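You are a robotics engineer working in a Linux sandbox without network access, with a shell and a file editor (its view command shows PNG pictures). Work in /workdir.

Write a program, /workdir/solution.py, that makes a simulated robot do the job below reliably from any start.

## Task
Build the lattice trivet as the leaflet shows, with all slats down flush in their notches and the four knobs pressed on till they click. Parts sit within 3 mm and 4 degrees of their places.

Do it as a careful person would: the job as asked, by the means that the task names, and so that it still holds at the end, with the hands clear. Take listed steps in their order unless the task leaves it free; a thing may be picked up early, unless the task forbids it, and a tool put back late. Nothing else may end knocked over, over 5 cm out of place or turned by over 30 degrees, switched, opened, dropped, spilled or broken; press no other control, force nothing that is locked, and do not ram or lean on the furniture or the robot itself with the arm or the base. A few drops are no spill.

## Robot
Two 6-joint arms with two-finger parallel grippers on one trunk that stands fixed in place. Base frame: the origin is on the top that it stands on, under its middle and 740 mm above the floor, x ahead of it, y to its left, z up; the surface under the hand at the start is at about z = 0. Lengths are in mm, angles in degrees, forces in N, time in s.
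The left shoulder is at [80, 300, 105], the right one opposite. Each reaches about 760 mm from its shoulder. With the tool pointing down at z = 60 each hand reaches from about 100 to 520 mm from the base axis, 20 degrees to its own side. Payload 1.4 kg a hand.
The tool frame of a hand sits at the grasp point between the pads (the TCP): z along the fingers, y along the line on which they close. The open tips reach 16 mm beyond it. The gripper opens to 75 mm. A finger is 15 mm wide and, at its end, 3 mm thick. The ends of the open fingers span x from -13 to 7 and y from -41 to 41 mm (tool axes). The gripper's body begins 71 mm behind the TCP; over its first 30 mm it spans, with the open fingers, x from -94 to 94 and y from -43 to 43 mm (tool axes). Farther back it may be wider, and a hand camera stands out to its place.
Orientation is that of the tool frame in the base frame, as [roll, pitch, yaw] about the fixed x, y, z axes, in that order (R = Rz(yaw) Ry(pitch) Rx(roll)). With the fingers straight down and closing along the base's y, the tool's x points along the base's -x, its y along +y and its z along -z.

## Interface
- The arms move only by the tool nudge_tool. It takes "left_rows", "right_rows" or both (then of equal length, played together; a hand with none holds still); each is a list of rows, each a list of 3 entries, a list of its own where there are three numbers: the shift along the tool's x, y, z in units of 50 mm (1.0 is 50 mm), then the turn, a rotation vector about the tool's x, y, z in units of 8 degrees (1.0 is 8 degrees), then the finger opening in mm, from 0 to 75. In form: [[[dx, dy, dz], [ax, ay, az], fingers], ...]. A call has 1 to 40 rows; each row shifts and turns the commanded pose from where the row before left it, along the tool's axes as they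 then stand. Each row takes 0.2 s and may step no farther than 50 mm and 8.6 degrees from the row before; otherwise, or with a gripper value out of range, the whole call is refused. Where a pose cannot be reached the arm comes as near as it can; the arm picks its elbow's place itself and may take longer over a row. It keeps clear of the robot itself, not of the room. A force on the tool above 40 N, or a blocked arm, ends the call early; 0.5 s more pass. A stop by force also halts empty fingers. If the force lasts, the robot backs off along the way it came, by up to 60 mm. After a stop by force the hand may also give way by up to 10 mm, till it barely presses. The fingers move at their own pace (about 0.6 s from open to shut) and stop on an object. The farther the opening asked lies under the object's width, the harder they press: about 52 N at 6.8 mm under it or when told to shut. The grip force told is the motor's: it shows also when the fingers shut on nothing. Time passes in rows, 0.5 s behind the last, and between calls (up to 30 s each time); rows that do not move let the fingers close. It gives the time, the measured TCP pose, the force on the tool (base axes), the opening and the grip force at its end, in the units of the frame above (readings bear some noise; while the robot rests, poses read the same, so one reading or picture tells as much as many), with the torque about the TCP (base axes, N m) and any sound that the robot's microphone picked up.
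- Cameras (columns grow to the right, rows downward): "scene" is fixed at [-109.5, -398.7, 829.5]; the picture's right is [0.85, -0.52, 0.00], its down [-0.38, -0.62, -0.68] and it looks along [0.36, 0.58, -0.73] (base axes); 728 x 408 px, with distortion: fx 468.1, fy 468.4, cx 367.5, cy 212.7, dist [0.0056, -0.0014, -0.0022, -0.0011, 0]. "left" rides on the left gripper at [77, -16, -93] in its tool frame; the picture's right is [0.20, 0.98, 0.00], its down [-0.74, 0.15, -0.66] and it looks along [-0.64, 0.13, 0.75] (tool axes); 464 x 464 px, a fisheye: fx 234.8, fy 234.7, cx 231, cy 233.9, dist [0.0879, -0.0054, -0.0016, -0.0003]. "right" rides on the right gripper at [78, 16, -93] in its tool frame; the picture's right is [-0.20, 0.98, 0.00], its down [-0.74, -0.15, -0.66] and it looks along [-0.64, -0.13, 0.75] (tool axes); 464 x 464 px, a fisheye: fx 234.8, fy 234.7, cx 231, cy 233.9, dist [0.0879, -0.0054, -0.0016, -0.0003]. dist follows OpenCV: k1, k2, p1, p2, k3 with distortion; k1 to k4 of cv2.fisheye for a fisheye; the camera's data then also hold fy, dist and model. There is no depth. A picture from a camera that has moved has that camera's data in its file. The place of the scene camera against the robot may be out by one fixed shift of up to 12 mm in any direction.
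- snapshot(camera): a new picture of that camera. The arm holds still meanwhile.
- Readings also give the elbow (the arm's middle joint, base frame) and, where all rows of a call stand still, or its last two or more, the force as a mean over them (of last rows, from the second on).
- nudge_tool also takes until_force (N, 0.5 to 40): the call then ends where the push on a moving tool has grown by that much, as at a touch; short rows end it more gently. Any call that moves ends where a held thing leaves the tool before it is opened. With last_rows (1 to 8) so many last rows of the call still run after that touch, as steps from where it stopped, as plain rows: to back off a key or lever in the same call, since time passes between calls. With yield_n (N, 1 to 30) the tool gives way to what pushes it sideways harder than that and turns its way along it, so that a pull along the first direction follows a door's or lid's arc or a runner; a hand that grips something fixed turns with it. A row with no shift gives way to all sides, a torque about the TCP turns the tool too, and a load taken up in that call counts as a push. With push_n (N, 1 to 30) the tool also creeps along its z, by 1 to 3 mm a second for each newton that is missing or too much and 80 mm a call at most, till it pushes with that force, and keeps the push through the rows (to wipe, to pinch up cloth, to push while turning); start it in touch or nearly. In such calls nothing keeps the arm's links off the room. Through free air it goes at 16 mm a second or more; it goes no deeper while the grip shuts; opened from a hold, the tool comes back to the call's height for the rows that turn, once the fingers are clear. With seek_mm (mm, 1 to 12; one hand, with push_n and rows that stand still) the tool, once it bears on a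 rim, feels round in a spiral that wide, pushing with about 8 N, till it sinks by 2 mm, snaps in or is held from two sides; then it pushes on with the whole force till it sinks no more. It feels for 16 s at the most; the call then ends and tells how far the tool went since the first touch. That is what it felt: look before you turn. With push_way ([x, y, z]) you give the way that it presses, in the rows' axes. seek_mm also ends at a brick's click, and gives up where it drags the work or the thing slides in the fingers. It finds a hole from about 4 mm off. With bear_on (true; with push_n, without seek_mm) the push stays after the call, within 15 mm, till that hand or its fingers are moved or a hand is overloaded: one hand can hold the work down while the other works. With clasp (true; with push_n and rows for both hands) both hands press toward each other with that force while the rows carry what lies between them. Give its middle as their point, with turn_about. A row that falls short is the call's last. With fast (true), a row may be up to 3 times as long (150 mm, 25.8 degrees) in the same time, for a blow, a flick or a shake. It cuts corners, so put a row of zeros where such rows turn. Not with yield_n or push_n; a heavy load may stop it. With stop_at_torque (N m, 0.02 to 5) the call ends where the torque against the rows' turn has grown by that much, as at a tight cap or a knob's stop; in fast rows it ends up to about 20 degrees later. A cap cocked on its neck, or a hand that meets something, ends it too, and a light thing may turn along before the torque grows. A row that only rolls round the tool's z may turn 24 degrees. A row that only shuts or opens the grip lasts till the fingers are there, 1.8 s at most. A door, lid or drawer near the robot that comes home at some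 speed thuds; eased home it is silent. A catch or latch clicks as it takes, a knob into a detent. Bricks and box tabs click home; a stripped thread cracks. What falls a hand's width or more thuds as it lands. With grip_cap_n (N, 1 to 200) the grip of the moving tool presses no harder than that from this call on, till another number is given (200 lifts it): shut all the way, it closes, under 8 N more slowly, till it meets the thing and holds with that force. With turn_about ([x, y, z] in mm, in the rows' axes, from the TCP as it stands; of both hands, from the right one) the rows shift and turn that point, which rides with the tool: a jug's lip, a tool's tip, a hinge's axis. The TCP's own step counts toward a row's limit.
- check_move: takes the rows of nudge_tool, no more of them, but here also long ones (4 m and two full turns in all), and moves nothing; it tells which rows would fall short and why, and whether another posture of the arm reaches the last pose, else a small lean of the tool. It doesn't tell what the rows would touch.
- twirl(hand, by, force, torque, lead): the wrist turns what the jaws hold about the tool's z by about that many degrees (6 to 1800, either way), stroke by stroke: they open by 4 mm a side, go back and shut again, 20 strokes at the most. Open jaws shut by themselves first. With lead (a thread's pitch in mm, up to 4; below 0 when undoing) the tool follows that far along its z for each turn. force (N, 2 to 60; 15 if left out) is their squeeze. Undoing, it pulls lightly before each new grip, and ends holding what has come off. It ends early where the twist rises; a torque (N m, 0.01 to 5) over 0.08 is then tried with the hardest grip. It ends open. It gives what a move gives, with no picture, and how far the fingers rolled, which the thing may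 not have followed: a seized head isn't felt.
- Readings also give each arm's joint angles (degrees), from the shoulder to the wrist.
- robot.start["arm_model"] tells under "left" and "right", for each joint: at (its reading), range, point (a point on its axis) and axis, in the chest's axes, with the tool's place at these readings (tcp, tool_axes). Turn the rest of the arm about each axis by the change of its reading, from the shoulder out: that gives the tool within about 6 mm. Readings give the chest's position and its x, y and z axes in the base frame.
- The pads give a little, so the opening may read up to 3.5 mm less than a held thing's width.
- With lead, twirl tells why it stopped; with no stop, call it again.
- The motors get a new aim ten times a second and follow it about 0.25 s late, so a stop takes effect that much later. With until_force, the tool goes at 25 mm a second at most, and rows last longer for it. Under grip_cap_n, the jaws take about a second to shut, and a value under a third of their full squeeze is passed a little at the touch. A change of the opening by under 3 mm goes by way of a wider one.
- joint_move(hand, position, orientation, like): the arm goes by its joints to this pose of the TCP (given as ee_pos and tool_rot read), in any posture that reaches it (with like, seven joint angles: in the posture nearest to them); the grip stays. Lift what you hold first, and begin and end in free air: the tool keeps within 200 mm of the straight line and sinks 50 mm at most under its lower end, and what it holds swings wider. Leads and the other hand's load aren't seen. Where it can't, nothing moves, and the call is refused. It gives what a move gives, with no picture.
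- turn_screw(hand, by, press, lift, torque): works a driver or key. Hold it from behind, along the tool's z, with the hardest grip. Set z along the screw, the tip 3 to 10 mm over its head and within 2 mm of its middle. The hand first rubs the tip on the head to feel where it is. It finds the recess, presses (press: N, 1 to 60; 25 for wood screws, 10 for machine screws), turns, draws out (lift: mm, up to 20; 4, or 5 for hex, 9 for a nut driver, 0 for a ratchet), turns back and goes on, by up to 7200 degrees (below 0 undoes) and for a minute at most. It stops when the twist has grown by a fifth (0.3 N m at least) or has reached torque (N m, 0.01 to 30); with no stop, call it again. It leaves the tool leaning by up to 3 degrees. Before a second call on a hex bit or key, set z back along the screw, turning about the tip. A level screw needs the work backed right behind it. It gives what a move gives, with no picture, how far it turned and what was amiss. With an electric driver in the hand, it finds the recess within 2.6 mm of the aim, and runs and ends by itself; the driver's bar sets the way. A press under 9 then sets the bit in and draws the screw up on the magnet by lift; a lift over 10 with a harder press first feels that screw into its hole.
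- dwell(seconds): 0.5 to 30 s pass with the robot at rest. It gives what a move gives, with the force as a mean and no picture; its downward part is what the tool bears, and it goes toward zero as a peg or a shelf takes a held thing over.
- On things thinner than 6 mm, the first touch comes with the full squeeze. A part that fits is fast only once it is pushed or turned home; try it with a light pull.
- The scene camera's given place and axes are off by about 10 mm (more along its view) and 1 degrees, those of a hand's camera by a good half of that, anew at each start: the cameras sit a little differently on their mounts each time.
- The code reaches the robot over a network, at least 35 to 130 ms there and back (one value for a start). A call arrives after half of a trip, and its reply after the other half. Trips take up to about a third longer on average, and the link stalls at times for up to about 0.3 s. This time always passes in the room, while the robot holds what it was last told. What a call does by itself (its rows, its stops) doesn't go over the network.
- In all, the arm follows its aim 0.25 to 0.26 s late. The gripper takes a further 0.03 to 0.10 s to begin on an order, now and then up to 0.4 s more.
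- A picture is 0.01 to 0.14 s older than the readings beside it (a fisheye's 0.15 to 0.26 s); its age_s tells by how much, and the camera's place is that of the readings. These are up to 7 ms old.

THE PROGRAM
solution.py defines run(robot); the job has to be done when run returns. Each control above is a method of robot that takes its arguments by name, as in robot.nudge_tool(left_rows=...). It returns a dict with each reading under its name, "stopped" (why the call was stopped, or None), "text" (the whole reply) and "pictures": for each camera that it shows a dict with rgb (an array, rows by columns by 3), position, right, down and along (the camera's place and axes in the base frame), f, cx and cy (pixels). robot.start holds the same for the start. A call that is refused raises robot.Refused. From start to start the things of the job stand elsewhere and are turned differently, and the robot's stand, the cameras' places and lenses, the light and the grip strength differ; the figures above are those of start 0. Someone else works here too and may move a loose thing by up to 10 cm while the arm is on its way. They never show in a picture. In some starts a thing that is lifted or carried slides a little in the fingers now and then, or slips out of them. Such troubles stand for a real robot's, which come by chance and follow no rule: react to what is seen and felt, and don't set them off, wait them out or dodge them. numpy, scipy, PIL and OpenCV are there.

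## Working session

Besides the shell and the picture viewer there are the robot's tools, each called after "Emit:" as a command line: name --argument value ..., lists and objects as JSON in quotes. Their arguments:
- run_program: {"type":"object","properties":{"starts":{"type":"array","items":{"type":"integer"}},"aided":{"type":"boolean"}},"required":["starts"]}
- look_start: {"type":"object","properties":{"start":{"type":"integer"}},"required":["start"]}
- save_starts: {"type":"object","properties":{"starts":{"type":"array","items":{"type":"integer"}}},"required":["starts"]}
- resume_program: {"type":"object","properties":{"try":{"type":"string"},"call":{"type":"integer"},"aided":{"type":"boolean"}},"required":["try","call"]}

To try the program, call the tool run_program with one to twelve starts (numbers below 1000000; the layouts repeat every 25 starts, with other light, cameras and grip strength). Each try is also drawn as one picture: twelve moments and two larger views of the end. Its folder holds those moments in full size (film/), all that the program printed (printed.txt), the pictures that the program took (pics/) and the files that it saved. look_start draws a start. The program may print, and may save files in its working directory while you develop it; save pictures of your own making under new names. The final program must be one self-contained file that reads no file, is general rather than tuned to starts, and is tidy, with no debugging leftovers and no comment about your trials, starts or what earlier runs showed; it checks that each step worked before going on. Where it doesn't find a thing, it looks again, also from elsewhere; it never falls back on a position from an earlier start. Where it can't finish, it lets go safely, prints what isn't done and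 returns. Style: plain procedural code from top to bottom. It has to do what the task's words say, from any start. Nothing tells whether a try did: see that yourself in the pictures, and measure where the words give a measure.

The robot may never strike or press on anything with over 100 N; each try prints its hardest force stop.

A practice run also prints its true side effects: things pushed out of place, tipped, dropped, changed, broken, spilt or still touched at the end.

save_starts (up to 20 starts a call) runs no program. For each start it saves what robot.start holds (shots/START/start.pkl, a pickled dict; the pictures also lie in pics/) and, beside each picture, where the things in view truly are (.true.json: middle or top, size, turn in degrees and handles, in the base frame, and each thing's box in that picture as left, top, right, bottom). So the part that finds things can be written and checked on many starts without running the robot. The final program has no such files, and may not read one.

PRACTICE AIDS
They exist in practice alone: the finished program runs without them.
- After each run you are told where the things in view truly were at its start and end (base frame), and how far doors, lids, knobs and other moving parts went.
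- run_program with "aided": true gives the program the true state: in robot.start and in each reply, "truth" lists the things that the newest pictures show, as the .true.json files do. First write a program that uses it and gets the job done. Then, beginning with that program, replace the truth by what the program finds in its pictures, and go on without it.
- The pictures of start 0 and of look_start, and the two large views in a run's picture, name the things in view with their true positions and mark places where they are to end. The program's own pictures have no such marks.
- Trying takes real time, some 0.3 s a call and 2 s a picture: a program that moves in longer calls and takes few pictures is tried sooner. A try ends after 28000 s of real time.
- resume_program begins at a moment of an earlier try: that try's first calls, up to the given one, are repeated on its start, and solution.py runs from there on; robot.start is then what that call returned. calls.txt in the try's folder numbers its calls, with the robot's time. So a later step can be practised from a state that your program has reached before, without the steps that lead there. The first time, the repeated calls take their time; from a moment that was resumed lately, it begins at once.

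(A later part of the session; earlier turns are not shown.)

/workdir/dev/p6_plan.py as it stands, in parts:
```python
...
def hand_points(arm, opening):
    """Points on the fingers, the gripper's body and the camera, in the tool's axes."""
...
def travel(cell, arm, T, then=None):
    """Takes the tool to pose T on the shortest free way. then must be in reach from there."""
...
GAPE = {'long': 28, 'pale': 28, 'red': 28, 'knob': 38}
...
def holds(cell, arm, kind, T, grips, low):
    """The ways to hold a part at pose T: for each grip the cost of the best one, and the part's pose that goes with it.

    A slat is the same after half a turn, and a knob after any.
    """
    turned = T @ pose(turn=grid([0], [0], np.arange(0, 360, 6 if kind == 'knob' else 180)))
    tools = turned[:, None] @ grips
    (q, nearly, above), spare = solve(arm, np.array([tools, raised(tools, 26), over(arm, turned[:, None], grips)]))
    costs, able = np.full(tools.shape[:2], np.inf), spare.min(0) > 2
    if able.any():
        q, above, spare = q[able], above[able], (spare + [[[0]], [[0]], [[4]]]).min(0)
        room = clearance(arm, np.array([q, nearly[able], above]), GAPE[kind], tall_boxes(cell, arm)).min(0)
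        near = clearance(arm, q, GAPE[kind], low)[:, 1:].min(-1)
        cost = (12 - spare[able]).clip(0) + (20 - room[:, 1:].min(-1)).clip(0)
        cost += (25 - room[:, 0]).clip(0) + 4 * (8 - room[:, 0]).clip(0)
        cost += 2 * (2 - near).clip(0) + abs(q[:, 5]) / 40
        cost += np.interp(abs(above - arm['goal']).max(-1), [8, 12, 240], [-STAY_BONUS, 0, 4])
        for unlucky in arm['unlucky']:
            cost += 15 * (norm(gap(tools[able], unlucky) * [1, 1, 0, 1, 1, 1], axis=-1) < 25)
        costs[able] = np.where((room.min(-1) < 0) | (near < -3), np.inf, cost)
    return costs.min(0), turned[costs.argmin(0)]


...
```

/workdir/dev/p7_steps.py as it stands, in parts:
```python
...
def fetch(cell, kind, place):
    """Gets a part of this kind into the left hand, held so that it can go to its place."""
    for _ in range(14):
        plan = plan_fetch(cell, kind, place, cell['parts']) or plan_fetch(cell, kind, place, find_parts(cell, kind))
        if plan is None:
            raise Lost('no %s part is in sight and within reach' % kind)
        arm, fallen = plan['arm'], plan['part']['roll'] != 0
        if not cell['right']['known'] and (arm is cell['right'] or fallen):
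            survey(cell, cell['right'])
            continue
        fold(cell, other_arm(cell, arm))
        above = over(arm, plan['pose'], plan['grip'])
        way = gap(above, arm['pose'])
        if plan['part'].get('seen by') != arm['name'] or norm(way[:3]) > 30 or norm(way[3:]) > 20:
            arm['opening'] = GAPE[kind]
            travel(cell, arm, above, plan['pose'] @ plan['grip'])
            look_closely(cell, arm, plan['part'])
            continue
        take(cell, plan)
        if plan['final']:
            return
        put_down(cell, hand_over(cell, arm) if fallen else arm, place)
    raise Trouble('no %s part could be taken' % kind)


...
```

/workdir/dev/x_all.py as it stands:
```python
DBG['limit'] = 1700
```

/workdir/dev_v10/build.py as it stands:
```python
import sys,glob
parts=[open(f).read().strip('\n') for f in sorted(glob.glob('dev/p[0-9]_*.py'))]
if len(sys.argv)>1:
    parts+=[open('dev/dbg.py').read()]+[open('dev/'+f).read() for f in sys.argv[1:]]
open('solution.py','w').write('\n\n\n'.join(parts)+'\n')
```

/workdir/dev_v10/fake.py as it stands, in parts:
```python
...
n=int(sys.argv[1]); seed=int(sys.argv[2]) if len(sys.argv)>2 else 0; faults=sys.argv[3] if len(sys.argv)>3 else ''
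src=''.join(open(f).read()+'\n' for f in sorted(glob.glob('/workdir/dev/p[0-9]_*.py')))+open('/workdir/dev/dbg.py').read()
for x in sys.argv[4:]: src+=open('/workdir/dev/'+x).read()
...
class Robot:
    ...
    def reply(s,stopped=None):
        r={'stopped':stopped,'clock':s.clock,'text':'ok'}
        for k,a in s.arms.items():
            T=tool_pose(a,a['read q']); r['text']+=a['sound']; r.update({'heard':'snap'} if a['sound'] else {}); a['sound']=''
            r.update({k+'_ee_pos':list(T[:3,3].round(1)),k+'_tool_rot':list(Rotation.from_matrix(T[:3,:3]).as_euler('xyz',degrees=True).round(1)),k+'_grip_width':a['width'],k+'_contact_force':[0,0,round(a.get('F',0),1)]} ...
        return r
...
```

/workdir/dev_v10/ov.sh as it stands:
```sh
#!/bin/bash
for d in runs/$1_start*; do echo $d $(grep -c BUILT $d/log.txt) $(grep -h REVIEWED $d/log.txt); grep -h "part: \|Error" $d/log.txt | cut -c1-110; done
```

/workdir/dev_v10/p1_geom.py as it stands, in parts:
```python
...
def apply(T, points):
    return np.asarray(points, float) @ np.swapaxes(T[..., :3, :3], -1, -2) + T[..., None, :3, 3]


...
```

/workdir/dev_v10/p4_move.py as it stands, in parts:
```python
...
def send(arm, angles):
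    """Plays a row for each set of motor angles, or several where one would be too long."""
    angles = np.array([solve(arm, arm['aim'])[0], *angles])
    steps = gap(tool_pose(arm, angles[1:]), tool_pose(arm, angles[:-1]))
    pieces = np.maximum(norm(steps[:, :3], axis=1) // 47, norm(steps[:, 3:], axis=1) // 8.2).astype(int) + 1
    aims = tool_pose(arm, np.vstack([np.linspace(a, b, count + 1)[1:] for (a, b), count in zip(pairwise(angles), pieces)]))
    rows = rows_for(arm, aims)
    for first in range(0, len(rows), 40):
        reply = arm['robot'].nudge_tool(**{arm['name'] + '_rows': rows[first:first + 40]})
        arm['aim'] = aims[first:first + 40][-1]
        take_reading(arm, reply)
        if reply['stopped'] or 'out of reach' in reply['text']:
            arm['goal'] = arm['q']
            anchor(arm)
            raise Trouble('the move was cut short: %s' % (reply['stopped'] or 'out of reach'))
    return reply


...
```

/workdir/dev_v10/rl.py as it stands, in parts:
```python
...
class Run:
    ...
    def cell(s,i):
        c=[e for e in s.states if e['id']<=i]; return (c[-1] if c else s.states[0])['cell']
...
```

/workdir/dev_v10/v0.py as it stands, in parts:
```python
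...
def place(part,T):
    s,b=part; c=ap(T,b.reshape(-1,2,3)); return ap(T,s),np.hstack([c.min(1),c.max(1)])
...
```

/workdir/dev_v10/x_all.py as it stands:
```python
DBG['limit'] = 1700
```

View /workdir/runs/032_start402/film/07_614s.png

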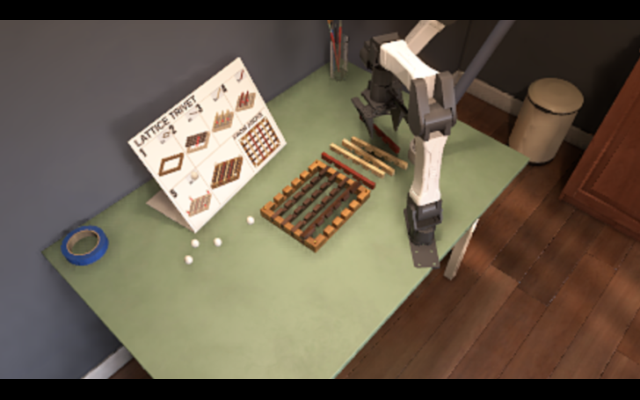

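```bash
cd /workdir; export OMP_NUM_THREADS=1 OPENBLAS_NUM_THREADS=1; python3 - <<'E'
import sys; sys.path.insert(0,'/workdir/dev'); from ed import *
sub('p6_plan.py',
('''    A slat is the same after half a turn, and a knob after any.
''','''    A slat is the same after half a turn, and a knob after any. Beyond the right arm, which no tour shows, the hand goes
    only if it has to.
'''),
('''        for unlucky in arm['unlucky']:''','''        cost += (cell['right']['point'][0, 1] - 40 - apply(tools[able], hand_points(arm, 0))[..., 1].min(-1)).clip(0)
        for unlucky in arm['unlucky']:'''))
sub('p4_move.py',
('''    """Plays a row for each set of motor angles, or several where one would be too long."""''',
'''    """Plays a row for each set of motor angles, or several where one would be too long.

    If the hand runs into something, the place that it was sent to is shunned.
    """'''),
('''        if reply['stopped'] or 'out of reach' in reply['text']:''','''        if 'force' in str(reply['stopped']):
            arm['unlucky'] += 3 * arm['sent to']
        if reply['stopped'] or 'out of reach' in reply['text']:'''))
E
sed -n 1,200p dev/fake.py | head -30; python3 dev/build.py; (time python3 dev/fake.py 13 1 m | tail -5) 2>&1 | cut -c1-200 & (time python3 dev/fake.py 18 2 ms | tail -5) 2>&1 | cut -c1-200; wait
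```

```text
# offline stand-in: python3 dev/fake.py LAYOUT [seed] [faults: m(ove) s(lide) d(rop) f(rame)]
import sys,os,pickle,glob,time,json
n=int(sys.argv[1]); seed=int(sys.argv[2]) if len(sys.argv)>2 else 0; faults=sys.argv[3] if len(sys.argv)>3 else ''
src=''.join(open(f).read()+'\n' for f in sorted(glob.glob('/workdir/dev/p[0-9]_*.py')))+open('/workdir/dev/dbg.py').read()
for x in sys.argv[4:]: src+=open('/workdir/dev/'+x).read()
d='/tmp/fake/%d_%d%s'%(n,seed,faults); os.system('rm -rf '+d); os.makedirs(d); os.chdir(d); open('s.py','w').write(src)
exec(compile(src,d+'/s.py','exec'),globals())
rg=np.random.default_rng(seed*100+n)
LAY=pickle.load(open('/workdir/dev/lay.pkl','rb'))[n]
G=np.array([-.15,-.44]); BR={'table':140,'knob':200,'pale':175,'frame':85,'long':48,'red':45}
RGB={k:BR[k]*np.exp([G[0]+c[0],0,G[1]+c[1]]) for k,c in COLOURS.items()}
LIGHT=np.array([.35,.2,.9])
class Robot:
    class Refused(Exception): pass
    def __init__(s):
        s.start=pickle.load(open('/workdir/shots/%d/start.pkl'%n,'rb')); s.clock=0; s.pics=0
        s.arms={k:make_arm(s,k) for k in('left','right')}
        for k,a in s.arms.items():
            a['errors']=rg.normal(0,[.3,.4,.4,.6,1.8,1.8,.2,.3,.3]); a['camera']=a['given camera']@pose(rg.normal([0,0,9],2.5),rg.normal(0,.3,3)); a['held']=None; a['sound']=''
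            p=s.start['pictures'][k]; v,u=np.indices((464,464)); x,y=(u-p['cx'])/p['f'],(v-p['cy'])/p['fy']; r=np.hypot(x,y)+1e-9
            th=np.linspace(0,1.7,400); th=np.interp(r,th*np.polyval([*p['dist'][3::-1],1],th**2),th)
            a['rays']=np.stack([np.sin(th)*x/r,np.sin(th)*y/r,np.cos(th)],-1).astype(np.float32); a['tp']=s.true(a,a['read q'])
        s.frame=LAY['frame']; s.parts=[dict(kind=p['kind'],pose=p['pose'].copy(),inside=False) for p in LAY['parts']]; s.todo={f:rg.integers(0,13) for f in faults}; s.picks=0
    def true(s,a,q): return tool_pose(a,q+joint_errors(a,q))
    def reply(s,stopped=None):
        r={'stopped':stopped,'clock':s.clock,'text':'ok'}
        for k,a in s.arms.items():
            T=tool_pose(a,a['read q']); r['text']+=a['sound']; r.update({'heard':'snap'} if a['sound'] else {}); a['sound']=''
            r.update({k+'_ee_pos':list(T[:3,3].round(1)),k+'_tool_rot':list(Rotation.from_matrix(T[:3,:3]).as_euler('xyz',degrees=True).round(1)),k+'_grip_width':a['width'],k+'_contact_force':[0,0,round(a.get('F',0),1)]})
        return r
layout 13 m done 13/13 clock 768 pics 134 cpu 64 |  104 c70 FAKE moved long; 613 c382 knob part: no knob part could be taken;

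real	1m4.207s
user	1m1.673s
sys	0m0.460s
layout 18 ms done 13/13 clock 724 pics 129 cpu 70 |  453 c289 FAKE slide; 471 c302 FAKE moved red;

real	1m10.290s
user	1m7.216s
sys	0m0.922s
```

```bash
cd /workdir; grep "PLAN knob\|part:\|PUT" /tmp/fake/13_1m/log.txt | cut -c1-130 | head -50
```

```text
 234 c152 PUT
 443 c296 PLAN knob left (545,165,-126) x4/l5 cost 12 True cpu 0.1
 448 c299 PLAN knob left (546,166,-126) x4/l5 cost -14 True cpu 0.1
 485 c318 PLAN knob left (638,300,126) x5/l25 cost 25 True cpu 0.1
 491 c321 PLAN knob left (641,300,126) x5/l25 cost -2 True cpu 0.1
 525 c340 PLAN knob left (645,222,-6) x3/l-36 cost 46 False cpu 0.1
 530 c343 PLAN knob left (644,221,120) x5/l25 cost 10 True cpu 0.1
 537 c346 PLAN knob left (645,220,-6) x3/l-36 cost 27 False cpu 0.1
 543 c349 PLAN knob left (644,221,120) x5/l25 cost 10 True cpu 0.1
 549 c352 PLAN knob left (645,220,-6) x3/l-36 cost 27 False cpu 0.1
 556 c355 PLAN knob left (644,221,120) x5/l25 cost 10 True cpu 0.1
 562 c358 PLAN knob left (645,220,-6) x3/l-36 cost 27 False cpu 0.1
 568 c361 PLAN knob left (645,221,120) x5/l25 cost 10 True cpu 0.1
 575 c364 PLAN knob left (645,220,-6) x3/l-36 cost 27 False cpu 0.1
 581 c367 PLAN knob left (644,221,120) x5/l25 cost 10 True cpu 0.1
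 587 c370 PLAN knob left (645,220,-6) x3/l-36 cost 27 False cpu 0.1
 594 c373 PLAN knob left (645,221,120) x5/l25 cost 10 True cpu 0.1
 600 c376 PLAN knob left (645,220,-6) x3/l-36 cost 27 False cpu 0.1
 606 c379 PLAN knob left (645,221,120) x5/l25 cost 10 True cpu 0.1
 613 c382 knob part: no knob part could be taken
 613 c383 PLAN knob left (645,220,-6) x3/l-36 cost 47 False cpu 0.1
 619 c386 PLAN knob left (645,221,-6) x3/l-36 cost 20 False cpu 0.1
 643 c398 PUT
 643 c398 PLAN knob left (498,275,108) x4/l0 cost 5 True cpu 0.1
 650 c401 PLAN knob left (499,277,108) x4/l0 cost -22 True cpu 0.1
 686 c420 PLAN knob left (725,280,0) x2/l-48 cost 58 False cpu 0.1
 691 c423 PLAN knob left (724,281,0) x2/l-48 cost 32 False cpu 0.1
 715 c435 PUT
 715 c435 PLAN knob left (495,278,102) x4/l0 cost 5 True cpu 0.1
 722 c438 PLAN knob left (501,277,108) x4/l0 cost -22 True cpu 0.1
```

```bash
cd /workdir; export OMP_NUM_THREADS=1 OPENBLAS_NUM_THREADS=1; python3 - <<'E'
import sys; sys.path.insert(0,'/workdir/dev'); from ed import *
sub('p7_steps.py',
('''    """Gets a part of this kind into the left hand, held so that it can go to its place."""
    for _ in range(14):''','''    """Gets a part of this kind into the left hand, held so that it can go to its place.

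    A grip that is given up for a worse one after a close look is shunned, or the hand might go to and fro between them.
    """
    hoped = np.inf
    for _ in range(14):'''),
('''            arm['opening'] = GAPE[kind]
            travel(cell, arm, above, plan['pose'] @ plan['grip'])''','''            if plan['cost'] > hoped:
                arm['unlucky'] += arm['sent to']
            hoped, arm['opening'] = plan['cost'], GAPE[kind]
            travel(cell, arm, above, plan['pose'] @ plan['grip'])'''))
E
(time python3 dev/fake.py 13 1 m | tail -5) 2>&1 | cut -c1-250 & (time python3 dev/fake.py 24 3 msd | tail -5) 2>&1 | cut -c1-350; wait;  grep "PLAN knob\|part:\|PUT" /tmp/fake/13_1m/log.txt | cut -c1-130 | head -50
```

```text
layout 13 m done 13/13 clock 701 pics 124 cpu 58 |  104 c70 FAKE moved long;

real	0m58.717s
user	0m56.723s
sys	0m0.527s
layout 24 msd done 13/13 clock 757 pics 137 cpu 67 |   60 c39 FAKE drop;  63 c40 long part: the move was cut short: the held thing left the tool; 345 c229 FAKE slide; 442 c296 FAKE moved knob; 614 c388 knob part: the fingers closed to 0.0 mm; 624 c396 knob part: the knob part has gone; 633 c403 knob part: the knob part has gone; 685 c438 FAKE hand 

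real	1m7.007s
user	1m4.425s
sys	0m0.624s
 234 c152 PUT
 443 c296 PLAN knob left (545,165,-126) x4/l5 cost 12 True cpu 0.1
 448 c299 PLAN knob left (546,166,-126) x4/l5 cost -14 True cpu 0.1
 485 c318 PLAN knob left (638,300,126) x5/l25 cost 25 True cpu 0.1
 491 c321 PLAN knob left (641,300,126) x5/l25 cost -2 True cpu 0.1
 525 c340 PLAN knob left (645,222,-6) x3/l-36 cost 46 False cpu 0.1
 530 c343 PLAN knob left (644,221,120) x5/l25 cost 10 True cpu 0.1
 537 c346 PLAN knob left (645,220,-6) x3/l-36 cost 27 False cpu 0.1
 543 c349 PLAN knob left (644,221,-6) x3/l-36 cost 20 False cpu 0.1
 567 c361 PUT
 567 c361 PLAN knob left (500,272,108) x4/l0 cost 5 True cpu 0.1
 573 c364 PLAN knob left (500,278,108) x4/l0 cost -22 True cpu 0.1
 610 c383 PLAN knob left (725,280,0) x2/l-48 cost 58 False cpu 0.1
 615 c386 PLAN knob left (725,281,0) x2/l-48 cost 32 False cpu 0.1
 639 c398 PUT
 639 c398 PLAN knob left (498,278,108) x4/l0 cost 5 True cpu 0.1
 647 c401 PLAN knob left (500,276,108) x4/l0 cost -22 True cpu 0.1
```

```bash
cd /workdir; awk '$1>=435' /tmp/fake/24_3msd/log.txt | grep "PLAN knob\|part:\|PUT\|FAKE\|MEAS\|TAKE\|TROUB" | cut -c1-170 | head -60
```

```text
 442 c294 PLAN knob left (545,252,-6) x3/l-15 cost 9 True cpu 0.1
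 442 c296 FAKE moved knob
 445 c297 PLAN knob left (544,273,-6) x3/l-15 cost -17 True cpu 0.1
 456 c303 FAKE gripped at [ 0.33 -0.82 11.69]
 458 c303 TAKEN knob 20.3 [-0.51 -0.01 -0.29  0.12 -0.07  0.11]
 479 c316 PLAN knob left (600,310,120) x5/l25 cost 13 True cpu 0.1
 485 c319 PLAN knob left (606,313,120) x5/l20 cost -12 True cpu 0.1
 501 c327 FAKE gripped at [-0.36  2.1  12.32]
 503 c327 TAKEN knob 20.3 [-0.67 -0.    0.45  0.03 -0.1  -0.06]
 524 c340 PLAN knob left (655,268,0) x2/l-39 cost 47 False cpu 0.1
 530 c343 PLAN knob left (643,265,-6) x3/l-36 cost 19 False cpu 0.1
 538 c348 FAKE gripped at [-2.08  1.61 13.57]
 539 c348 TAKEN knob 20.3 [-0.52  0.03  0.02 -0.08 -0.02  0.18]
 552 c355 FAKE released at height 0.0
 556 c356 PUT
 556 c356 PLAN knob left (500,272,-6) x4/l-10 cost 4 True cpu 0.1
 560 c359 PLAN knob left (503,272,-6) x4/l-10 cost -21 True cpu 0.1
 571 c365 FAKE gripped at [ 1.06 -0.46 12.63]
 572 c365 TAKEN knob 20.3 [-0.29  0.    0.72 -0.02 -0.05  0.01]
 597 c380 PLAN knob left (720,305,0) x2/l-48 cost 55 False cpu 0.1
 604 c383 PLAN knob left (704,303,0) x2/l-48 cost 25 False cpu 0.1
 614 c388 grasp TROUBLE the fingers closed to 0.0 mm
 614 c388 take TROUBLE the fingers closed to 0.0 mm
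 614 c388 knob part: the fingers closed to 0.0 mm
 618 c391 PLAN knob left (720,305,24) x2/l-51 cost 62 False cpu 0.1
 621 c394 PLAN knob left (706,296,24) x2/l-48 cost 31 False cpu 0.1
 624 c396 take TROUBLE the knob part has gone
 624 c396 knob part: the knob part has gone
 626 c398 PLAN knob left (708,300,-30) x2/l-48 cost 63 False cpu 0.1
 630 c401 PLAN knob left (703,311,-24) x2/l-48 cost 30 False cpu 0.1
 633 c403 take TROUBLE the knob part has gone
 633 c403 knob part: the knob part has gone
 673 c429 PLAN knob left (728,305,0) x2/l-48 cost 74 False cpu 0.1
 679 c432 PLAN knob left (717,305,-24) x2/l-51 cost 41 False cpu 0.1
 683 c435 PLAN knob left (712,308,-24) x2/l-51 cost 34 False cpu 0.1
 685 c438 FAKE hand in table -2.279913149987312
 685 c438 FAKE hand in table -2.1815739249890136
 685 c438 FAKE hand in table -2.1815739249890136
 685 c438 FAKE hand in table -2.1815739249890136
 685 c438 FAKE hand in table -2.1815739249890136
 688 c439 FAKE gripped at [-0.22  0.93 12.49]
 688 c439 FAKE hand in table -2.1815739249890136
 688 c439 FAKE hand in table -2.1815739249890242
 688 c439 FAKE hand in table -2.1815739249890242
 689 c439 TAKEN knob 20.3 [-0.49 -0.01 -0.01  0.08  0.04 -0.03]
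 703 c446 FAKE released at height 0.0
 703 c446 FAKE hand in table -2.472913442799584
 703 c446 FAKE hand in table -2.472913442799584
 707 c447 PUT
 707 c447 PLAN knob left (502,325,-102) x4/l0 cost 4 True cpu 0.1
 712 c450 PLAN knob left (493,325,-96) x4/l0 cost -23 True cpu 0.1
 723 c456 FAKE gripped at [-0.4   0.36 11.89]
 725 c456 TAKEN knob 20.3 [-2.25  0.01  0.25 -0.05 -0.18  0.04]
```

```bash
cd /workdir; export OMP_NUM_THREADS=1 OPENBLAS_NUM_THREADS=1; grep "knob part" runs/03[4-7]*/log.txt | cut -c1-140; rm -rf dev_v11; mkdir dev_v11; cp dev/p[0-9]_*.py dev_v11/; grep -n "see_placed" dev/dbg.py dev/x_all.py dev/near.py
```

```text
runs/036_start601/log.txt: 687 c404 knob part: no knob part could be taken
runs/037_start713/log.txt:1028 c652 take TROUBLE the knob part has gone
runs/037_start713/log.txt:1028 c652 knob part: the knob part has gone
runs/037_start724/log.txt: 502 c299 take TROUBLE the knob part has gone
runs/037_start724/log.txt: 502 c299 knob part: the knob part has gone
dev/dbg.py:121:traced('see_placed', lambda r, cell, view, kind, place: (print('PLACED', kind, r and r[1]), _state(r, cell)))
```

```bash
cd /workdir; export OMP_NUM_THREADS=1 OPENBLAS_NUM_THREADS=1; sed -i "s/print('PLACED', kind, r and r\[1\])/print('PLACED', kind, r and (bool(r[1]), round(float(r[2]), 2)))/" dev/dbg.py; grep -n "PLACED" dev/near.py dev/ov.sh; python3 dev/build.py x_all.py; python3 -c "import ast;ast.parse(open('solution.py').read())"; wc -l solution.py
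```

```text
dev/near.py:23:        if t=='PLACED' and '[' in l:
dev/near.py:25:        if t=='PLACED' and '[' not in l: W['placed none'].append((0,at))
2039 solution.py
```

Emit:
run_program --starts '[711,713,801,802,804,816,820,822,823,824,805,818]' --aided true

```text
start 711: the program ran to its end; ended at 769 s after 430 calls; force stops 0; side effects: none; picture: runs/038_start711/film.png
truly, at the start (base frame, mm): trivet frame middle [249.0, 230.0, 18.0], turned -87.0 degrees; long slat middle [94.0, 516.0, 10.0], turned -103.0 degrees; long slat middle [183.0, 506.0, 10.0], turned -105.0 degrees; long slat middle [265.0, 525.0, 10.0], turned -95.0 degrees; long slat middle [317.0, 509.0, 10.0], turned -92.0 degrees; short slat middle [314.0, -60.0, 10.0], turned -4.0 degrees; short slat middle [266.0, 66.0, 10.0], turned 1.0 degrees; short slat middle [218.0, 22.0, 10.0], turned 6.0 degrees; short slat middle [185.0, -139.0, 10.0], turned 24.0 degrees; short slat middle [273.0, -23.0, 10.0], turned 0.0 degrees; corner knob middle [423.0, 571.0, 11.0], turned 60.0 degrees; corner knob middle [442.0, 497.0, 11.0], turned 95.0 degrees; corner knob middle [359.0, 450.0, 11.0], turned 64.0 degrees; corner knob middle [368.0, 405.0, 11.0], turned 88.0 degrees; tall glass middle [618.0, -279.0, 75.0], turned -70.0 degrees; art brush middle [627.0, -261.0, 125.0], turned 25.0 degrees
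truly, at the end (base frame, mm): trivet frame middle [248.0, 230.0, 18.0], turned -87.0 degrees; long slat middle [194.0, 227.0, 18.0], turned 93.0 degrees; long slat middle [301.0, 234.0, 18.0], turned 93.0 degrees; long slat middle [265.0, 232.0, 18.0], turned 93.0 degrees; long slat middle [230.0, 230.0, 18.0], turned 93.0 degrees; short slat middle [243.0, 307.0, 18.0], turned 3.0 degrees; short slat middle [250.0, 193.0, 18.0], turned 3.0 degrees; short slat middle [252.0, 155.0, 18.0], turned 3.0 degrees; short slat middle [245.0, 269.0, 18.0], turned 3.0 degrees; short slat middle [247.0, 231.0, 18.0], turned 3.0 degrees; corner knob middle [164.0, 111.0, 39.0], turned -32.0 degrees; corner knob middle [345.0, 122.0, 39.0], turned 44.0 degrees; corner knob middle [332.0, 350.0, 39.0], turned 47.0 degrees; corner knob middle [150.0, 339.0, 39.0], turned 127.0 degrees; leaflet middle [537.0, 217.0, 133.0], turned -97.0 degrees

start 713: the program ran to its end; ended at 798 s after 462 calls; force stops 0; side effects: none; picture: runs/038_start713/film.png
truly, at the start (base frame, mm): trivet frame middle [335.0, 194.0, 18.0], turned -127.0 degrees; long slat middle [457.0, 491.0, 10.0], turned -104.0 degrees; long slat middle [531.0, 416.0, 10.0], turned -135.0 degrees; long slat middle [549.0, 384.0, 10.0], turned -136.0 degrees; long slat middle [612.0, 381.0, 10.0], turned -139.0 degrees; short slat middle [103.0, 10.0, 10.0], turned -46.0 degrees; short slat middle [237.0, 53.0, 10.0], turned -43.0 degrees; short slat middle [223.0, 15.0, 10.0], turned -44.0 degrees; short slat middle [149.0, -149.0, 10.0], turned -73.0 degrees; short slat middle [190.0, -23.0, 10.0], turned -45.0 degrees; corner knob middle [728.0, 277.0, 11.0], turned 59.0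 degrees; corner knob middle [642.0, 297.0, 11.0], turned 52.0 degrees; corner knob middle [646.0, 217.0, 11.0], turned 12.0 degrees; corner knob middle [546.0, 162.0, 11.0], turned 31.0 degrees; art brush middle [258.0, -416.0, 125.0], turned -20.0 degrees; art brush middle [261.0, -429.0, 126.0], turned -17.0 degrees
truly, at the end (base frame, mm): trivet frame middle [335.0, 194.0, 18.0], turned -127.0 degrees; long slat middle [378.0, 161.0, 18.0], turned -127.0 degrees; long slat middle [349.0, 183.0, 18.0], turned -127.0 degrees; long slat middle [321.0, 204.0, 18.0], turned -127.0 degrees; long slat middle [292.0, 226.0, 18.0], turned -127.0 degrees; short slat middle [381.0, 254.0, 18.0], turned -37.0 degrees; short slat middle [312.0, 163.0, 18.0], turned -37.0 degrees; short slat middle [290.0, 133.0, 18.0], turned -37.0 degrees; short slat middle [358.0, 224.0, 18.0], turned -37.0 degrees; short slat middle [335.0, 194.0, 18.0], turned -37.0 degrees; corner knob middle [194.0, 157.0, 39.0], turned 95.0 degrees; corner knob middle [476.0, 230.0, 39.0], turned 25.0 degrees; corner knob middle [340.0, 48.0, 39.0], turned 44.0 degrees; corner knob middle [331.0, 339.0, 39.0], turned 170.0 degrees; art brush middle [258.0, -416.0, 125.0], turned -20.0 degrees; art brush middle [261.0, -429.0, 126.0], turned -17.0 degrees

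start 801: the program ran to its end; ended at 853 s after 484 calls; force stops 0; side effects: none; picture: runs/038_start801/film.png
truly, at the start (base frame, mm): trivet frame middle [322.0, 195.0, 18.0], turned -137.0 degrees; long slat middle [394.0, 498.0, 10.0], turned -157.0 degrees; long slat middle [508.0, 470.0, 10.0], turned -126.0 degrees; long slat middle [530.0, 378.0, 10.0], turned -132.0 degrees; long slat middle [600.0, 384.0, 10.0], turned -131.0 degrees; short slat middle [108.0, 6.0, 10.0], turned -43.0 degrees; short slat middle [219.0, 68.0, 10.0], turned -48.0 degrees; short slat middle [208.0, 34.0, 10.0], turned -45.0 degrees; short slat middle [170.0, -158.0, 10.0], turned -40.0 degrees; short slat middle [214.0, -39.0, 10.0], turned -52.0 degrees; corner knob middle [712.0, 337.0, 11.0], turned 34.0 degrees; corner knob middle [613.0, 330.0, 11.0], turned 47.0 degrees; corner knob middle [583.0, 291.0, 11.0], turned 44.0 degrees; corner knob middle [548.0, 235.0, 11.0], turned 52.0 degrees; art brush middle [258.0, -416.0, 125.0], turned -20.0 degrees; tall glass middle [240.0, -422.0, 75.0], turned -115.0 degrees
truly, at the end (base frame, mm): trivet frame middle [322.0, 196.0, 18.0], turned -137.0 degrees; long slat middle [359.0, 156.0, 18.0], turned -137.0 degrees; long slat middle [334.0, 183.0, 18.0], turned -137.0 degrees; long slat middle [310.0, 209.0, 18.0], turned -137.0 degrees; long slat middle [285.0, 236.0, 18.0], turned -137.0 degrees; short slat middle [378.0, 248.0, 18.0], turned -47.0 degrees; short slat middle [294.0, 170.0, 18.0], turned -47.0 degrees; short slat middle [322.0, 196.0, 18.0], turned -47.0 degrees; short slat middle [350.0, 222.0, 18.0], turned 133.0 degrees; short slat middle [267.0, 144.0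, 18.0], turned -47.0 degrees; corner knob middle [177.0, 185.0, 39.0], turned 43.0 degrees; corner knob middle [301.0, 52.0, 39.0], turned -41.0 degrees; corner knob middle [468.0, 207.0, 39.0], turned 13.0 degrees; corner knob middle [344.0, 340.0, 39.0], turned -179.0 degrees; art brush middle [258.0, -416.0, 125.0], turned -20.0 degrees; art brush middle [261.0, -429.0, 126.0], turned -17.0 degrees

start 802: the program ran to its end; ended at 810 s after 464 calls; force stops 0; side effects: none; picture: runs/038_start802/film.png
truly, at the start (base frame, mm): trivet frame middle [344.0, 180.0, 18.0], turned -132.0 degrees; long slat middle [398.0, 487.0, 10.0], turned -134.0 degrees; long slat middle [481.0, 457.0, 10.0], turned -121.0 degrees; long slat middle [521.0, 406.0, 10.0], turned -137.0 degrees; long slat middle [583.0, 384.0, 10.0], turned -137.0 degrees; short slat middle [140.0, -15.0, 10.0], turned -39.0 degrees; short slat middle [243.0, 56.0, 10.0], turned -43.0 degrees; short slat middle [212.0, 16.0, 10.0], turned -41.0 degrees; short slat middle [129.0, -105.0, 10.0], turned -60.0 degrees; short slat middle [177.0, 3.0, 10.0], turned -45.0 degrees; corner knob middle [683.0, 353.0, 11.0], turned 28.0 degrees; corner knob middle [672.0, 302.0, 11.0], turned 52.0 degrees; corner knob middle [612.0, 300.0, 11.0], turned 62.0 degrees; corner knob middle [528.0, 231.0, 11.0], turned 35.0 degrees; art brush middle [258.0, -416.0, 125.0], turned -20.0 degrees; art brush middle [261.0, -429.0, 126.0], turned -17.0 degrees
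truly, at the end (base frame, mm): trivet frame middle [343.0, 181.0, 18.0], turned -132.0 degrees; long slat middle [383.0, 145.0, 18.0], turned -132.0 degrees; long slat middle [356.0, 169.0, 18.0], turned -132.0 degrees; long slat middle [329.0, 193.0, 18.0], turned -132.0 degrees; long slat middle [302.0, 217.0, 18.0], turned -132.0 degrees; short slat middle [393.0, 238.0, 18.0], turned -42.0 degrees; short slat middle [368.0, 210.0, 18.0], turned -42.0 degrees; short slat middle [292.0, 125.0, 18.0], turned -42.0 degrees; short slat middle [317.0, 153.0, 18.0], turned -42.0 degrees; short slat middle [343.0, 181.0, 18.0], turned -42.0 degrees; corner knob middle [335.0, 35.0, 39.0], turned -40.0 degrees; corner knob middle [199.0, 156.0, 39.0], turned 103.0 degrees; corner knob middle [487.0, 205.0, 39.0], turned 33.0 degrees; corner knob middle [351.0, 327.0, 39.0], turned 47.0 degrees; art brush middle [258.0, -416.0, 125.0], turned -20.0 degrees; art brush middle [261.0, -429.0, 126.0], turned -17.0 degrees

start 804: the program ran to its end; ended at 830 s after 477 calls; force stops 0; side effects: none; picture: runs/038_start804/film.png
truly, at the start (base frame, mm): trivet frame middle [375.0, 175.0, 18.0], turned -137.0 degrees; long slat middle [381.0, 410.0, 10.0], turned -149.0 degrees; long slat middle [517.0, 452.0, 10.0], turned -131.0 degrees; long slat middle [530.0, 410.0, 10.0], turned -134.0 degrees; long slat middle [601.0, 403.0, 10.0], turned -138.0 degrees; short slat middle [70.0, 54.0, 10.0], turned -51.0 degrees; short slat middle [262.0, 47.0, 10.0], turned -48.0 degrees; short slat middle [220.0, 17.0, 10.0], turned -39.0 degrees; short slat middle [209.0, -154.0, 10.0], turned -12.0 degrees; short slat middle [177.0, 3.0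, 10.0], turned -45.0 degrees; corner knob middle [636.0, 367.0, 11.0], turned 22.0 degrees; corner knob middle [685.0, 253.0, 11.0], turned 48.0 degrees; corner knob middle [578.0, 308.0, 11.0], turned 41.0 degrees; corner knob middle [485.0, 299.0, 11.0], turned 26.0 degrees; art brush middle [258.0, -416.0, 125.0], turned -20.0 degrees; art brush middle [261.0, -429.0, 126.0], turned -17.0 degrees
truly, at the end (base frame, mm): trivet frame middle [375.0, 175.0, 18.0], turned -137.0 degrees; long slat middle [412.0, 136.0, 18.0], turned -137.0 degrees; long slat middle [387.0, 162.0, 18.0], turned -137.0 degrees; long slat middle [363.0, 188.0, 18.0], turned -137.0 degrees; long slat middle [339.0, 215.0, 18.0], turned -137.0 degrees; short slat middle [431.0, 227.0, 18.0], turned -47.0 degrees; short slat middle [347.0, 150.0, 18.0], turned -47.0 degrees; short slat middle [319.0, 124.0, 18.0], turned -47.0 degrees; short slat middle [403.0, 201.0, 18.0], turned 133.0 degrees; short slat middle [375.0, 175.0, 18.0], turned -47.0 degrees; corner knob middle [353.0, 31.0, 39.0], turned -28.0 degrees; corner knob middle [230.0, 165.0, 39.0], turned 111.0 degrees; corner knob middle [521.0, 186.0, 39.0], turned 19.0 degrees; corner knob middle [398.0, 319.0, 39.0], turned 135.0 degrees; art brush middle [258.0, -416.0, 125.0], turned -20.0 degrees; art brush middle [261.0, -429.0, 126.0], turned -17.0 degrees

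start 816: the program ran to its end; ended at 873 s after 491 calls; force stops 0; side effects: none; picture: runs/038_start816/film.png
truly, at the start (base frame, mm): trivet frame middle [365.0, 179.0, 18.0], turned -133.0 degrees; long slat middle [490.0, 438.0, 10.0], turned -131.0 degrees; long slat middle [390.0, 461.0, 10.0], turned -137.0 degrees; long slat middle [543.0, 390.0, 10.0], turned -144.0 degrees; long slat middle [606.0, 357.0, 10.0], turned -134.0 degrees; short slat middle [217.0, -106.0, 10.0], turned -41.0 degrees; short slat middle [256.0, 46.0, 10.0], turned -44.0 degrees; short slat middle [229.0, 13.0, 10.0], turned -47.0 degrees; short slat middle [169.0, -157.0, 10.0], turned -57.0 degrees; short slat middle [175.0, 9.0, 10.0], turned -51.0 degrees; corner knob middle [684.0, 375.0, 11.0], turned 40.0 degrees; corner knob middle [638.0, 330.0, 11.0], turned 38.0 degrees; corner knob middle [581.0, 277.0, 11.0], turned 32.0 degrees; corner knob middle [557.0, 243.0, 11.0], turned 53.0 degrees; art brush middle [258.0, -416.0, 125.0], turned -20.0 degrees; art brush middle [261.0, -429.0, 126.0], turned -17.0 degrees
truly, at the end (base frame, mm): trivet frame middle [365.0, 179.0, 18.0], turned -133.0 degrees; long slat middle [379.0, 166.0, 18.0], turned -133.0 degrees; long slat middle [405.0, 142.0, 18.0], turned -133.0 degrees; long slat middle [352.0, 191.0, 18.0], turned -133.0 degrees; long slat middle [326.0, 216.0, 18.0], turned -133.0 degrees; short slat middle [417.0, 234.0, 18.0], turned -43.0 degrees; short slat middle [339.0, 151.0, 18.0], turned -43.0 degrees; short slat middle [313.0, 123.0, 18.0], turned -43.0 degrees; short slat middle [392.0, 206.0, 18.0], turned -43.0 degrees; short slat middle [365.0, 179.0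, 18.0], turned -43.0 degrees; corner knob middle [221.0, 158.0, 39.0], turned -124.0 degrees; corner knob middle [354.0, 34.0, 39.0], turned 6.0 degrees; corner knob middle [510.0, 200.0, 39.0], turned 17.0 degrees; corner knob middle [377.0, 324.0, 39.0], turned 179.0 degrees; art brush middle [258.0, -416.0, 125.0], turned -20.0 degrees; art brush middle [261.0, -429.0, 126.0], turned -17.0 degrees

start 820: the program ran to its end; ended at 855 s after 478 calls; force stops 0; side effects: none; picture: runs/038_start820/film.png
truly, at the start (base frame, mm): trivet frame middle [387.0, 161.0, 18.0], turned -135.0 degrees; long slat middle [325.0, 434.0, 10.0], turned -107.0 degrees; long slat middle [411.0, 380.0, 10.0], turned -138.0 degrees; long slat middle [527.0, 420.0, 10.0], turned -135.0 degrees; long slat middle [670.0, 280.0, 10.0], turned -135.0 degrees; short slat middle [123.0, -7.0, 10.0], turned -53.0 degrees; short slat middle [159.0, 140.0, 10.0], turned -47.0 degrees; short slat middle [228.0, 15.0, 10.0], turned -49.0 degrees; short slat middle [160.0, -129.0, 10.0], turned -43.0 degrees; short slat middle [179.0, -2.0, 10.0], turned -45.0 degrees; corner knob middle [716.0, 241.0, 11.0], turned 58.0 degrees; corner knob middle [643.0, 168.0, 11.0], turned 66.0 degrees; corner knob middle [601.0, 145.0, 11.0], turned 51.0 degrees; corner knob middle [568.0, 278.0, 11.0], turned 56.0 degrees; art brush middle [258.0, -416.0, 125.0], turned -20.0 degrees; art brush middle [261.0, -429.0, 126.0], turned -17.0 degrees
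truly, at the end (base frame, mm): trivet frame middle [388.0, 160.0, 18.0], turned -135.0 degrees; long slat middle [426.0, 122.0, 18.0], turned -135.0 degrees; long slat middle [400.0, 147.0, 18.0], turned -135.0 degrees; long slat middle [375.0, 173.0, 18.0], turned -135.0 degrees; long slat middle [349.0, 198.0, 18.0], turned -135.0 degrees; short slat middle [441.0, 214.0, 18.0], turned -45.0 degrees; short slat middle [361.0, 133.0, 18.0], turned -45.0 degrees; short slat middle [334.0, 106.0, 18.0], turned -45.0 degrees; short slat middle [414.0, 187.0, 18.0], turned -45.0 degrees; short slat middle [388.0, 160.0, 18.0], turned -45.0 degrees; corner knob middle [243.0, 143.0, 39.0], turned 99.0 degrees; corner knob middle [372.0, 15.0, 39.0], turned 65.0 degrees; corner knob middle [533.0, 177.0, 39.0], turned 42.0 degrees; corner knob middle [403.0, 305.0, 39.0], turned 167.0 degrees; art brush middle [258.0, -416.0, 125.0], turned -20.0 degrees; art brush middle [261.0, -429.0, 126.0], turned -17.0 degrees

start 822: the program ran to its end; ended at 729 s after 429 calls; force stops 0; side effects: none; picture: runs/038_start822/film.png
truly, at the start (base frame, mm): trivet frame middle [343.0, 202.0, 18.0], turned -131.0 degrees; long slat middle [380.0, 481.0, 10.0], turned -118.0 degrees; long slat middle [527.0, 424.0, 10.0], turned -137.0 degrees; long slat middle [485.0, 455.0, 10.0], turned -137.0 degrees; long slat middle [575.0, 408.0, 10.0], turned -129.0 degrees; short slat middle [147.0, -14.0, 10.0], turned -48.0 degrees; short slat middle [210.0, 93.0, 10.0], turned -48.0 degrees; short slat middle [234.0, 10.0, 10.0], turned -43.0 degrees; short slat middle [132.0, -89.0, 10.0], turned -63.0 degrees; short slat middle [185.0, 6.0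, 10.0], turned -49.0 degrees; corner knob middle [713.0, 313.0, 11.0], turned 57.0 degrees; corner knob middle [504.0, 268.0, 11.0], turned 55.0 degrees; corner knob middle [581.0, 308.0, 11.0], turned 8.0 degrees; corner knob middle [542.0, 239.0, 11.0], turned 31.0 degrees; art brush middle [258.0, -416.0, 125.0], turned -20.0 degrees; art brush middle [261.0, -429.0, 126.0], turned -17.0 degrees
truly, at the end (base frame, mm): trivet frame middle [343.0, 202.0, 18.0], turned -131.0 degrees; long slat middle [303.0, 237.0, 18.0], turned -131.0 degrees; long slat middle [357.0, 190.0, 18.0], turned -131.0 degrees; long slat middle [384.0, 166.0, 18.0], turned -131.0 degrees; long slat middle [330.0, 213.0, 18.0], turned -131.0 degrees; short slat middle [393.0, 259.0, 18.0], turned -41.0 degrees; short slat middle [319.0, 172.0, 18.0], turned -41.0 degrees; short slat middle [294.0, 144.0, 18.0], turned -41.0 degrees; short slat middle [368.0, 230.0, 18.0], turned -41.0 degrees; short slat middle [343.0, 201.0, 18.0], turned -41.0 degrees; corner knob middle [200.0, 175.0, 39.0], turned 103.0 degrees; corner knob middle [349.0, 347.0, 39.0], turned -10.0 degrees; corner knob middle [487.0, 228.0, 39.0], turned -9.0 degrees; corner knob middle [338.0, 56.0, 39.0], turned 32.0 degrees; art brush middle [258.0, -416.0, 125.0], turned -20.0 degrees; art brush middle [261.0, -429.0, 126.0], turned -17.0 degrees

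start 823: the program ran to its end; ended at 798 s after 470 calls; force stops 0; side effects: none; picture: runs/038_start823/film.png
truly, at the start (base frame, mm): trivet frame middle [327.0, 196.0, 18.0], turned -140.0 degrees; long slat middle [477.0, 452.0, 10.0], turned -131.0 degrees; long slat middle [507.0, 408.0, 10.0], turned -138.0 degrees; long slat middle [581.0, 409.0, 10.0], turned -135.0 degrees; long slat middle [622.0, 269.0, 10.0], turned -133.0 degrees; short slat middle [185.0, -58.0, 10.0], turned -42.0 degrees; short slat middle [204.0, 84.0, 10.0], turned -47.0 degrees; short slat middle [208.0, 34.0, 10.0], turned -45.0 degrees; short slat middle [146.0, -136.0, 10.0], turned -28.0 degrees; short slat middle [141.0, 36.0, 10.0], turned -45.0 degrees; corner knob middle [659.0, 366.0, 11.0], turned 62.0 degrees; corner knob middle [497.0, 269.0, 11.0], turned 14.0 degrees; corner knob middle [577.0, 339.0, 11.0], turned 18.0 degrees; corner knob middle [552.0, 291.0, 11.0], turned 33.0 degrees; art brush middle [258.0, -416.0, 125.0], turned -20.0 degrees; art brush middle [261.0, -429.0, 126.0], turned -17.0 degrees
truly, at the end (base frame, mm): trivet frame middle [328.0, 195.0, 18.0], turned -140.0 degrees; long slat middle [362.0, 154.0, 18.0], turned -140.0 degrees; long slat middle [339.0, 181.0, 18.0], turned -140.0 degrees; long slat middle [316.0, 209.0, 18.0], turned -140.0 degrees; long slat middle [293.0, 237.0, 18.0], turned -140.0 degrees; short slat middle [386.0, 244.0, 18.0], turned -50.0 degrees; short slat middle [298.0, 171.0, 18.0], turned -50.0 degrees; short slat middle [269.0, 147.0, 18.0], turned -50.0 degrees; short slat middle [357.0, 219.0, 18.0], turned -50.0 degrees; short slat middle [327.0, 195.0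, 18.0], turned -50.0 degrees; corner knob middle [182.0, 192.0, 39.0], turned 52.0 degrees; corner knob middle [357.0, 338.0, 39.0], turned 118.0 degrees; corner knob middle [298.0, 53.0, 39.0], turned -93.0 degrees; corner knob middle [473.0, 198.0, 39.0], turned 20.0 degrees; art brush middle [258.0, -416.0, 125.0], turned -20.0 degrees; art brush middle [261.0, -429.0, 126.0], turned -17.0 degrees

start 824: the program ran to its end; ended at 1025 s after 612 calls; force stops 0; side effects: none; picture: runs/038_start824/film.png
truly, at the start (base frame, mm): trivet frame middle [372.0, 172.0, 18.0], turned -136.0 degrees; long slat middle [347.0, 410.0, 10.0], turned -121.0 degrees; long slat middle [525.0, 469.0, 10.0], turned -126.0 degrees; long slat middle [552.0, 400.0, 10.0], turned -129.0 degrees; long slat middle [609.0, 373.0, 10.0], turned -137.0 degrees; short slat middle [144.0, -40.0, 10.0], turned -45.0 degrees; short slat middle [262.0, 55.0, 10.0], turned -40.0 degrees; short slat middle [184.0, 62.0, 10.0], turned -48.0 degrees; short slat middle [117.0, -126.0, 10.0], turned -14.0 degrees; short slat middle [191.0, -36.0, 10.0], turned -47.0 degrees; corner knob middle [729.0, 310.0, 11.0], turned 6.0 degrees; corner knob middle [660.0, 270.0, 11.0], turned 28.0 degrees; corner knob middle [608.0, 316.0, 11.0], turned 39.0 degrees; corner knob middle [549.0, 254.0, 11.0], turned 29.0 degrees; art brush middle [258.0, -416.0, 125.0], turned -20.0 degrees; art brush middle [261.0, -429.0, 126.0], turned -17.0 degrees
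truly, at the end (base frame, mm): trivet frame middle [371.0, 170.0, 18.0], turned -136.0 degrees; long slat middle [408.0, 132.0, 18.0], turned -136.0 degrees; long slat middle [383.0, 157.0, 18.0], turned -136.0 degrees; long slat middle [358.0, 183.0, 18.0], turned -136.0 degrees; long slat middle [333.0, 209.0, 18.0], turned -136.0 degrees; short slat middle [425.0, 223.0, 18.0], turned -46.0 degrees; short slat middle [344.0, 143.0, 18.0], turned -46.0 degrees; short slat middle [316.0, 117.0, 18.0], turned -46.0 degrees; short slat middle [398.0, 197.0, 18.0], turned -46.0 degrees; short slat middle [371.0, 170.0, 18.0], turned -46.0 degrees; corner knob middle [226.0, 155.0, 39.0], turned 27.0 degrees; corner knob middle [516.0, 185.0, 39.0], turned -22.0 degrees; corner knob middle [353.0, 25.0, 39.0], turned -17.0 degrees; corner knob middle [389.0, 315.0, 39.0], turned 135.0 degrees; art brush middle [258.0, -416.0, 125.0], turned -20.0 degrees; art brush middle [261.0, -429.0, 126.0], turned -17.0 degrees

start 805: the program ran to its end; ended at 855 s after 459 calls; force stops 0; side effects: none; picture: runs/038_start805/film.png
truly, at the start (base frame, mm): trivet frame middle [283.0, 131.0, 18.0], turned -81.0 degrees; long slat middle [146.0, 410.0, 10.0], turned -96.0 degrees; long slat middle [196.0, 429.0, 10.0], turned -86.0 degrees; long slat middle [270.0, 439.0, 10.0], turned -96.0 degrees; long slat middle [328.0, 423.0, 10.0], turned -89.0 degrees; short slat middle [269.0, -165.0, 10.0], turned 0.0 degrees; short slat middle [252.0, -40.0, 10.0], turned -5.0 degrees; short slat middle [270.0, -86.0, 10.0], turned 2.0 degrees; short slat middle [350.0, -249.0, 10.0], turned 1.0 degrees; short slat middle [230.0, -127.0, 10.0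], turned 1.0 degrees; corner knob middle [469.0, 444.0, 11.0], turned 99.0 degrees; corner knob middle [431.0, 409.0, 11.0], turned 92.0 degrees; corner knob middle [366.0, 367.0, 11.0], turned 76.0 degrees; corner knob middle [366.0, 304.0, 11.0], turned 98.0 degrees; tall glass middle [618.0, -379.0, 75.0], turned -70.0 degrees; art brush middle [631.0, -396.0, 126.0], turned -52.0 degrees
truly, at the end (base frame, mm): trivet frame middle [284.0, 131.0, 18.0], turned -81.0 degrees; long slat middle [337.0, 139.0, 18.0], turned 99.0 degrees; long slat middle [301.0, 134.0, 18.0], turned 99.0 degrees; long slat middle [230.0, 123.0, 18.0], turned 99.0 degrees; long slat middle [266.0, 128.0, 18.0], turned 99.0 degrees; short slat middle [295.0, 56.0, 18.0], turned -171.0 degrees; short slat middle [278.0, 169.0, 18.0], turned 9.0 degrees; short slat middle [272.0, 206.0, 18.0], turned 9.0 degrees; short slat middle [289.0, 93.0, 18.0], turned -171.0 degrees; short slat middle [284.0, 131.0, 18.0], turned 9.0 degrees; corner knob middle [356.0, 258.0, 39.0], turned 13.0 degrees; corner knob middle [176.0, 230.0, 39.0], turned 76.0 degrees; corner knob middle [211.0, 5.0, 39.0], turned 2.0 degrees; corner knob middle [391.0, 33.0, 39.0], turned -7.0 degrees; leaflet middle [540.0, 119.0, 133.0], turned -92.0 degrees

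start 818: the program ran to its end; ended at 879 s after 476 calls; force stops 0; side effects: none; picture: runs/038_start818/film.png
truly, at the start (base frame, mm): trivet frame middle [245.0, 128.0, 18.0], turned -86.0 degrees; long slat middle [162.0, 442.0, 10.0], turned -96.0 degrees; long slat middle [219.0, 427.0, 10.0], turned -93.0 degrees; long slat middle [266.0, 436.0, 10.0], turned -90.0 degrees; long slat middle [302.0, 439.0, 10.0], turned -90.0 degrees; short slat middle [304.0, -176.0, 10.0], turned 2.0 degrees; short slat middle [273.0, -38.0, 10.0], turned 5.0 degrees; short slat middle [290.0, -90.0, 10.0], turned -1.0 degrees; short slat middle [175.0, -225.0, 10.0], turned 0.0 degrees; short slat middle [308.0, -131.0, 10.0], turned -6.0 degrees; corner knob middle [382.0, 482.0, 11.0], turned 90.0 degrees; corner knob middle [406.0, 401.0, 11.0], turned 108.0 degrees; corner knob middle [352.0, 360.0, 11.0], turned 107.0 degrees; corner knob middle [401.0, 281.0, 11.0], turned 113.0 degrees; art brush middle [627.0, -361.0, 125.0], turned 25.0 degrees; tall glass middle [618.0, -379.0, 75.0], turned -70.0 degrees
truly, at the end (base frame, mm): trivet frame middle [245.0, 127.0, 18.0], turned -86.0 degrees; long slat middle [299.0, 131.0, 18.0], turned 94.0 degrees; long slat middle [263.0, 129.0, 18.0], turned 94.0 degrees; long slat middle [191.0, 123.0, 18.0], turned 94.0 degrees; long slat middle [227.0, 126.0, 18.0], turned 94.0 degrees; short slat middle [250.0, 52.0, 18.0], turned 4.0 degrees; short slat middle [242.0, 165.0, 18.0], turned 4.0 degrees; short slat middle [239.0, 203.0, 18.0], turned 4.0 degrees; short slat middle [247.0, 89.0, 18.0], turned -176.0 degrees; short slat middle [245.0, 127.0, 18.0], turned 4.0 degrees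; corner knob middle [327.0, 248.0, 39.0], turned 47.0 degrees; corner knob middle [146.0, 234.0, 39.0], turned 82.0 degrees; corner knob middle [162.0, 7.0, 39.0], turned 21.0 degrees; corner knob middle [344.0, 20.0, 39.0], turned 46.0 degrees; leaflet middle [531.0, 3.0, 133.0], turned -93.0 degrees
```

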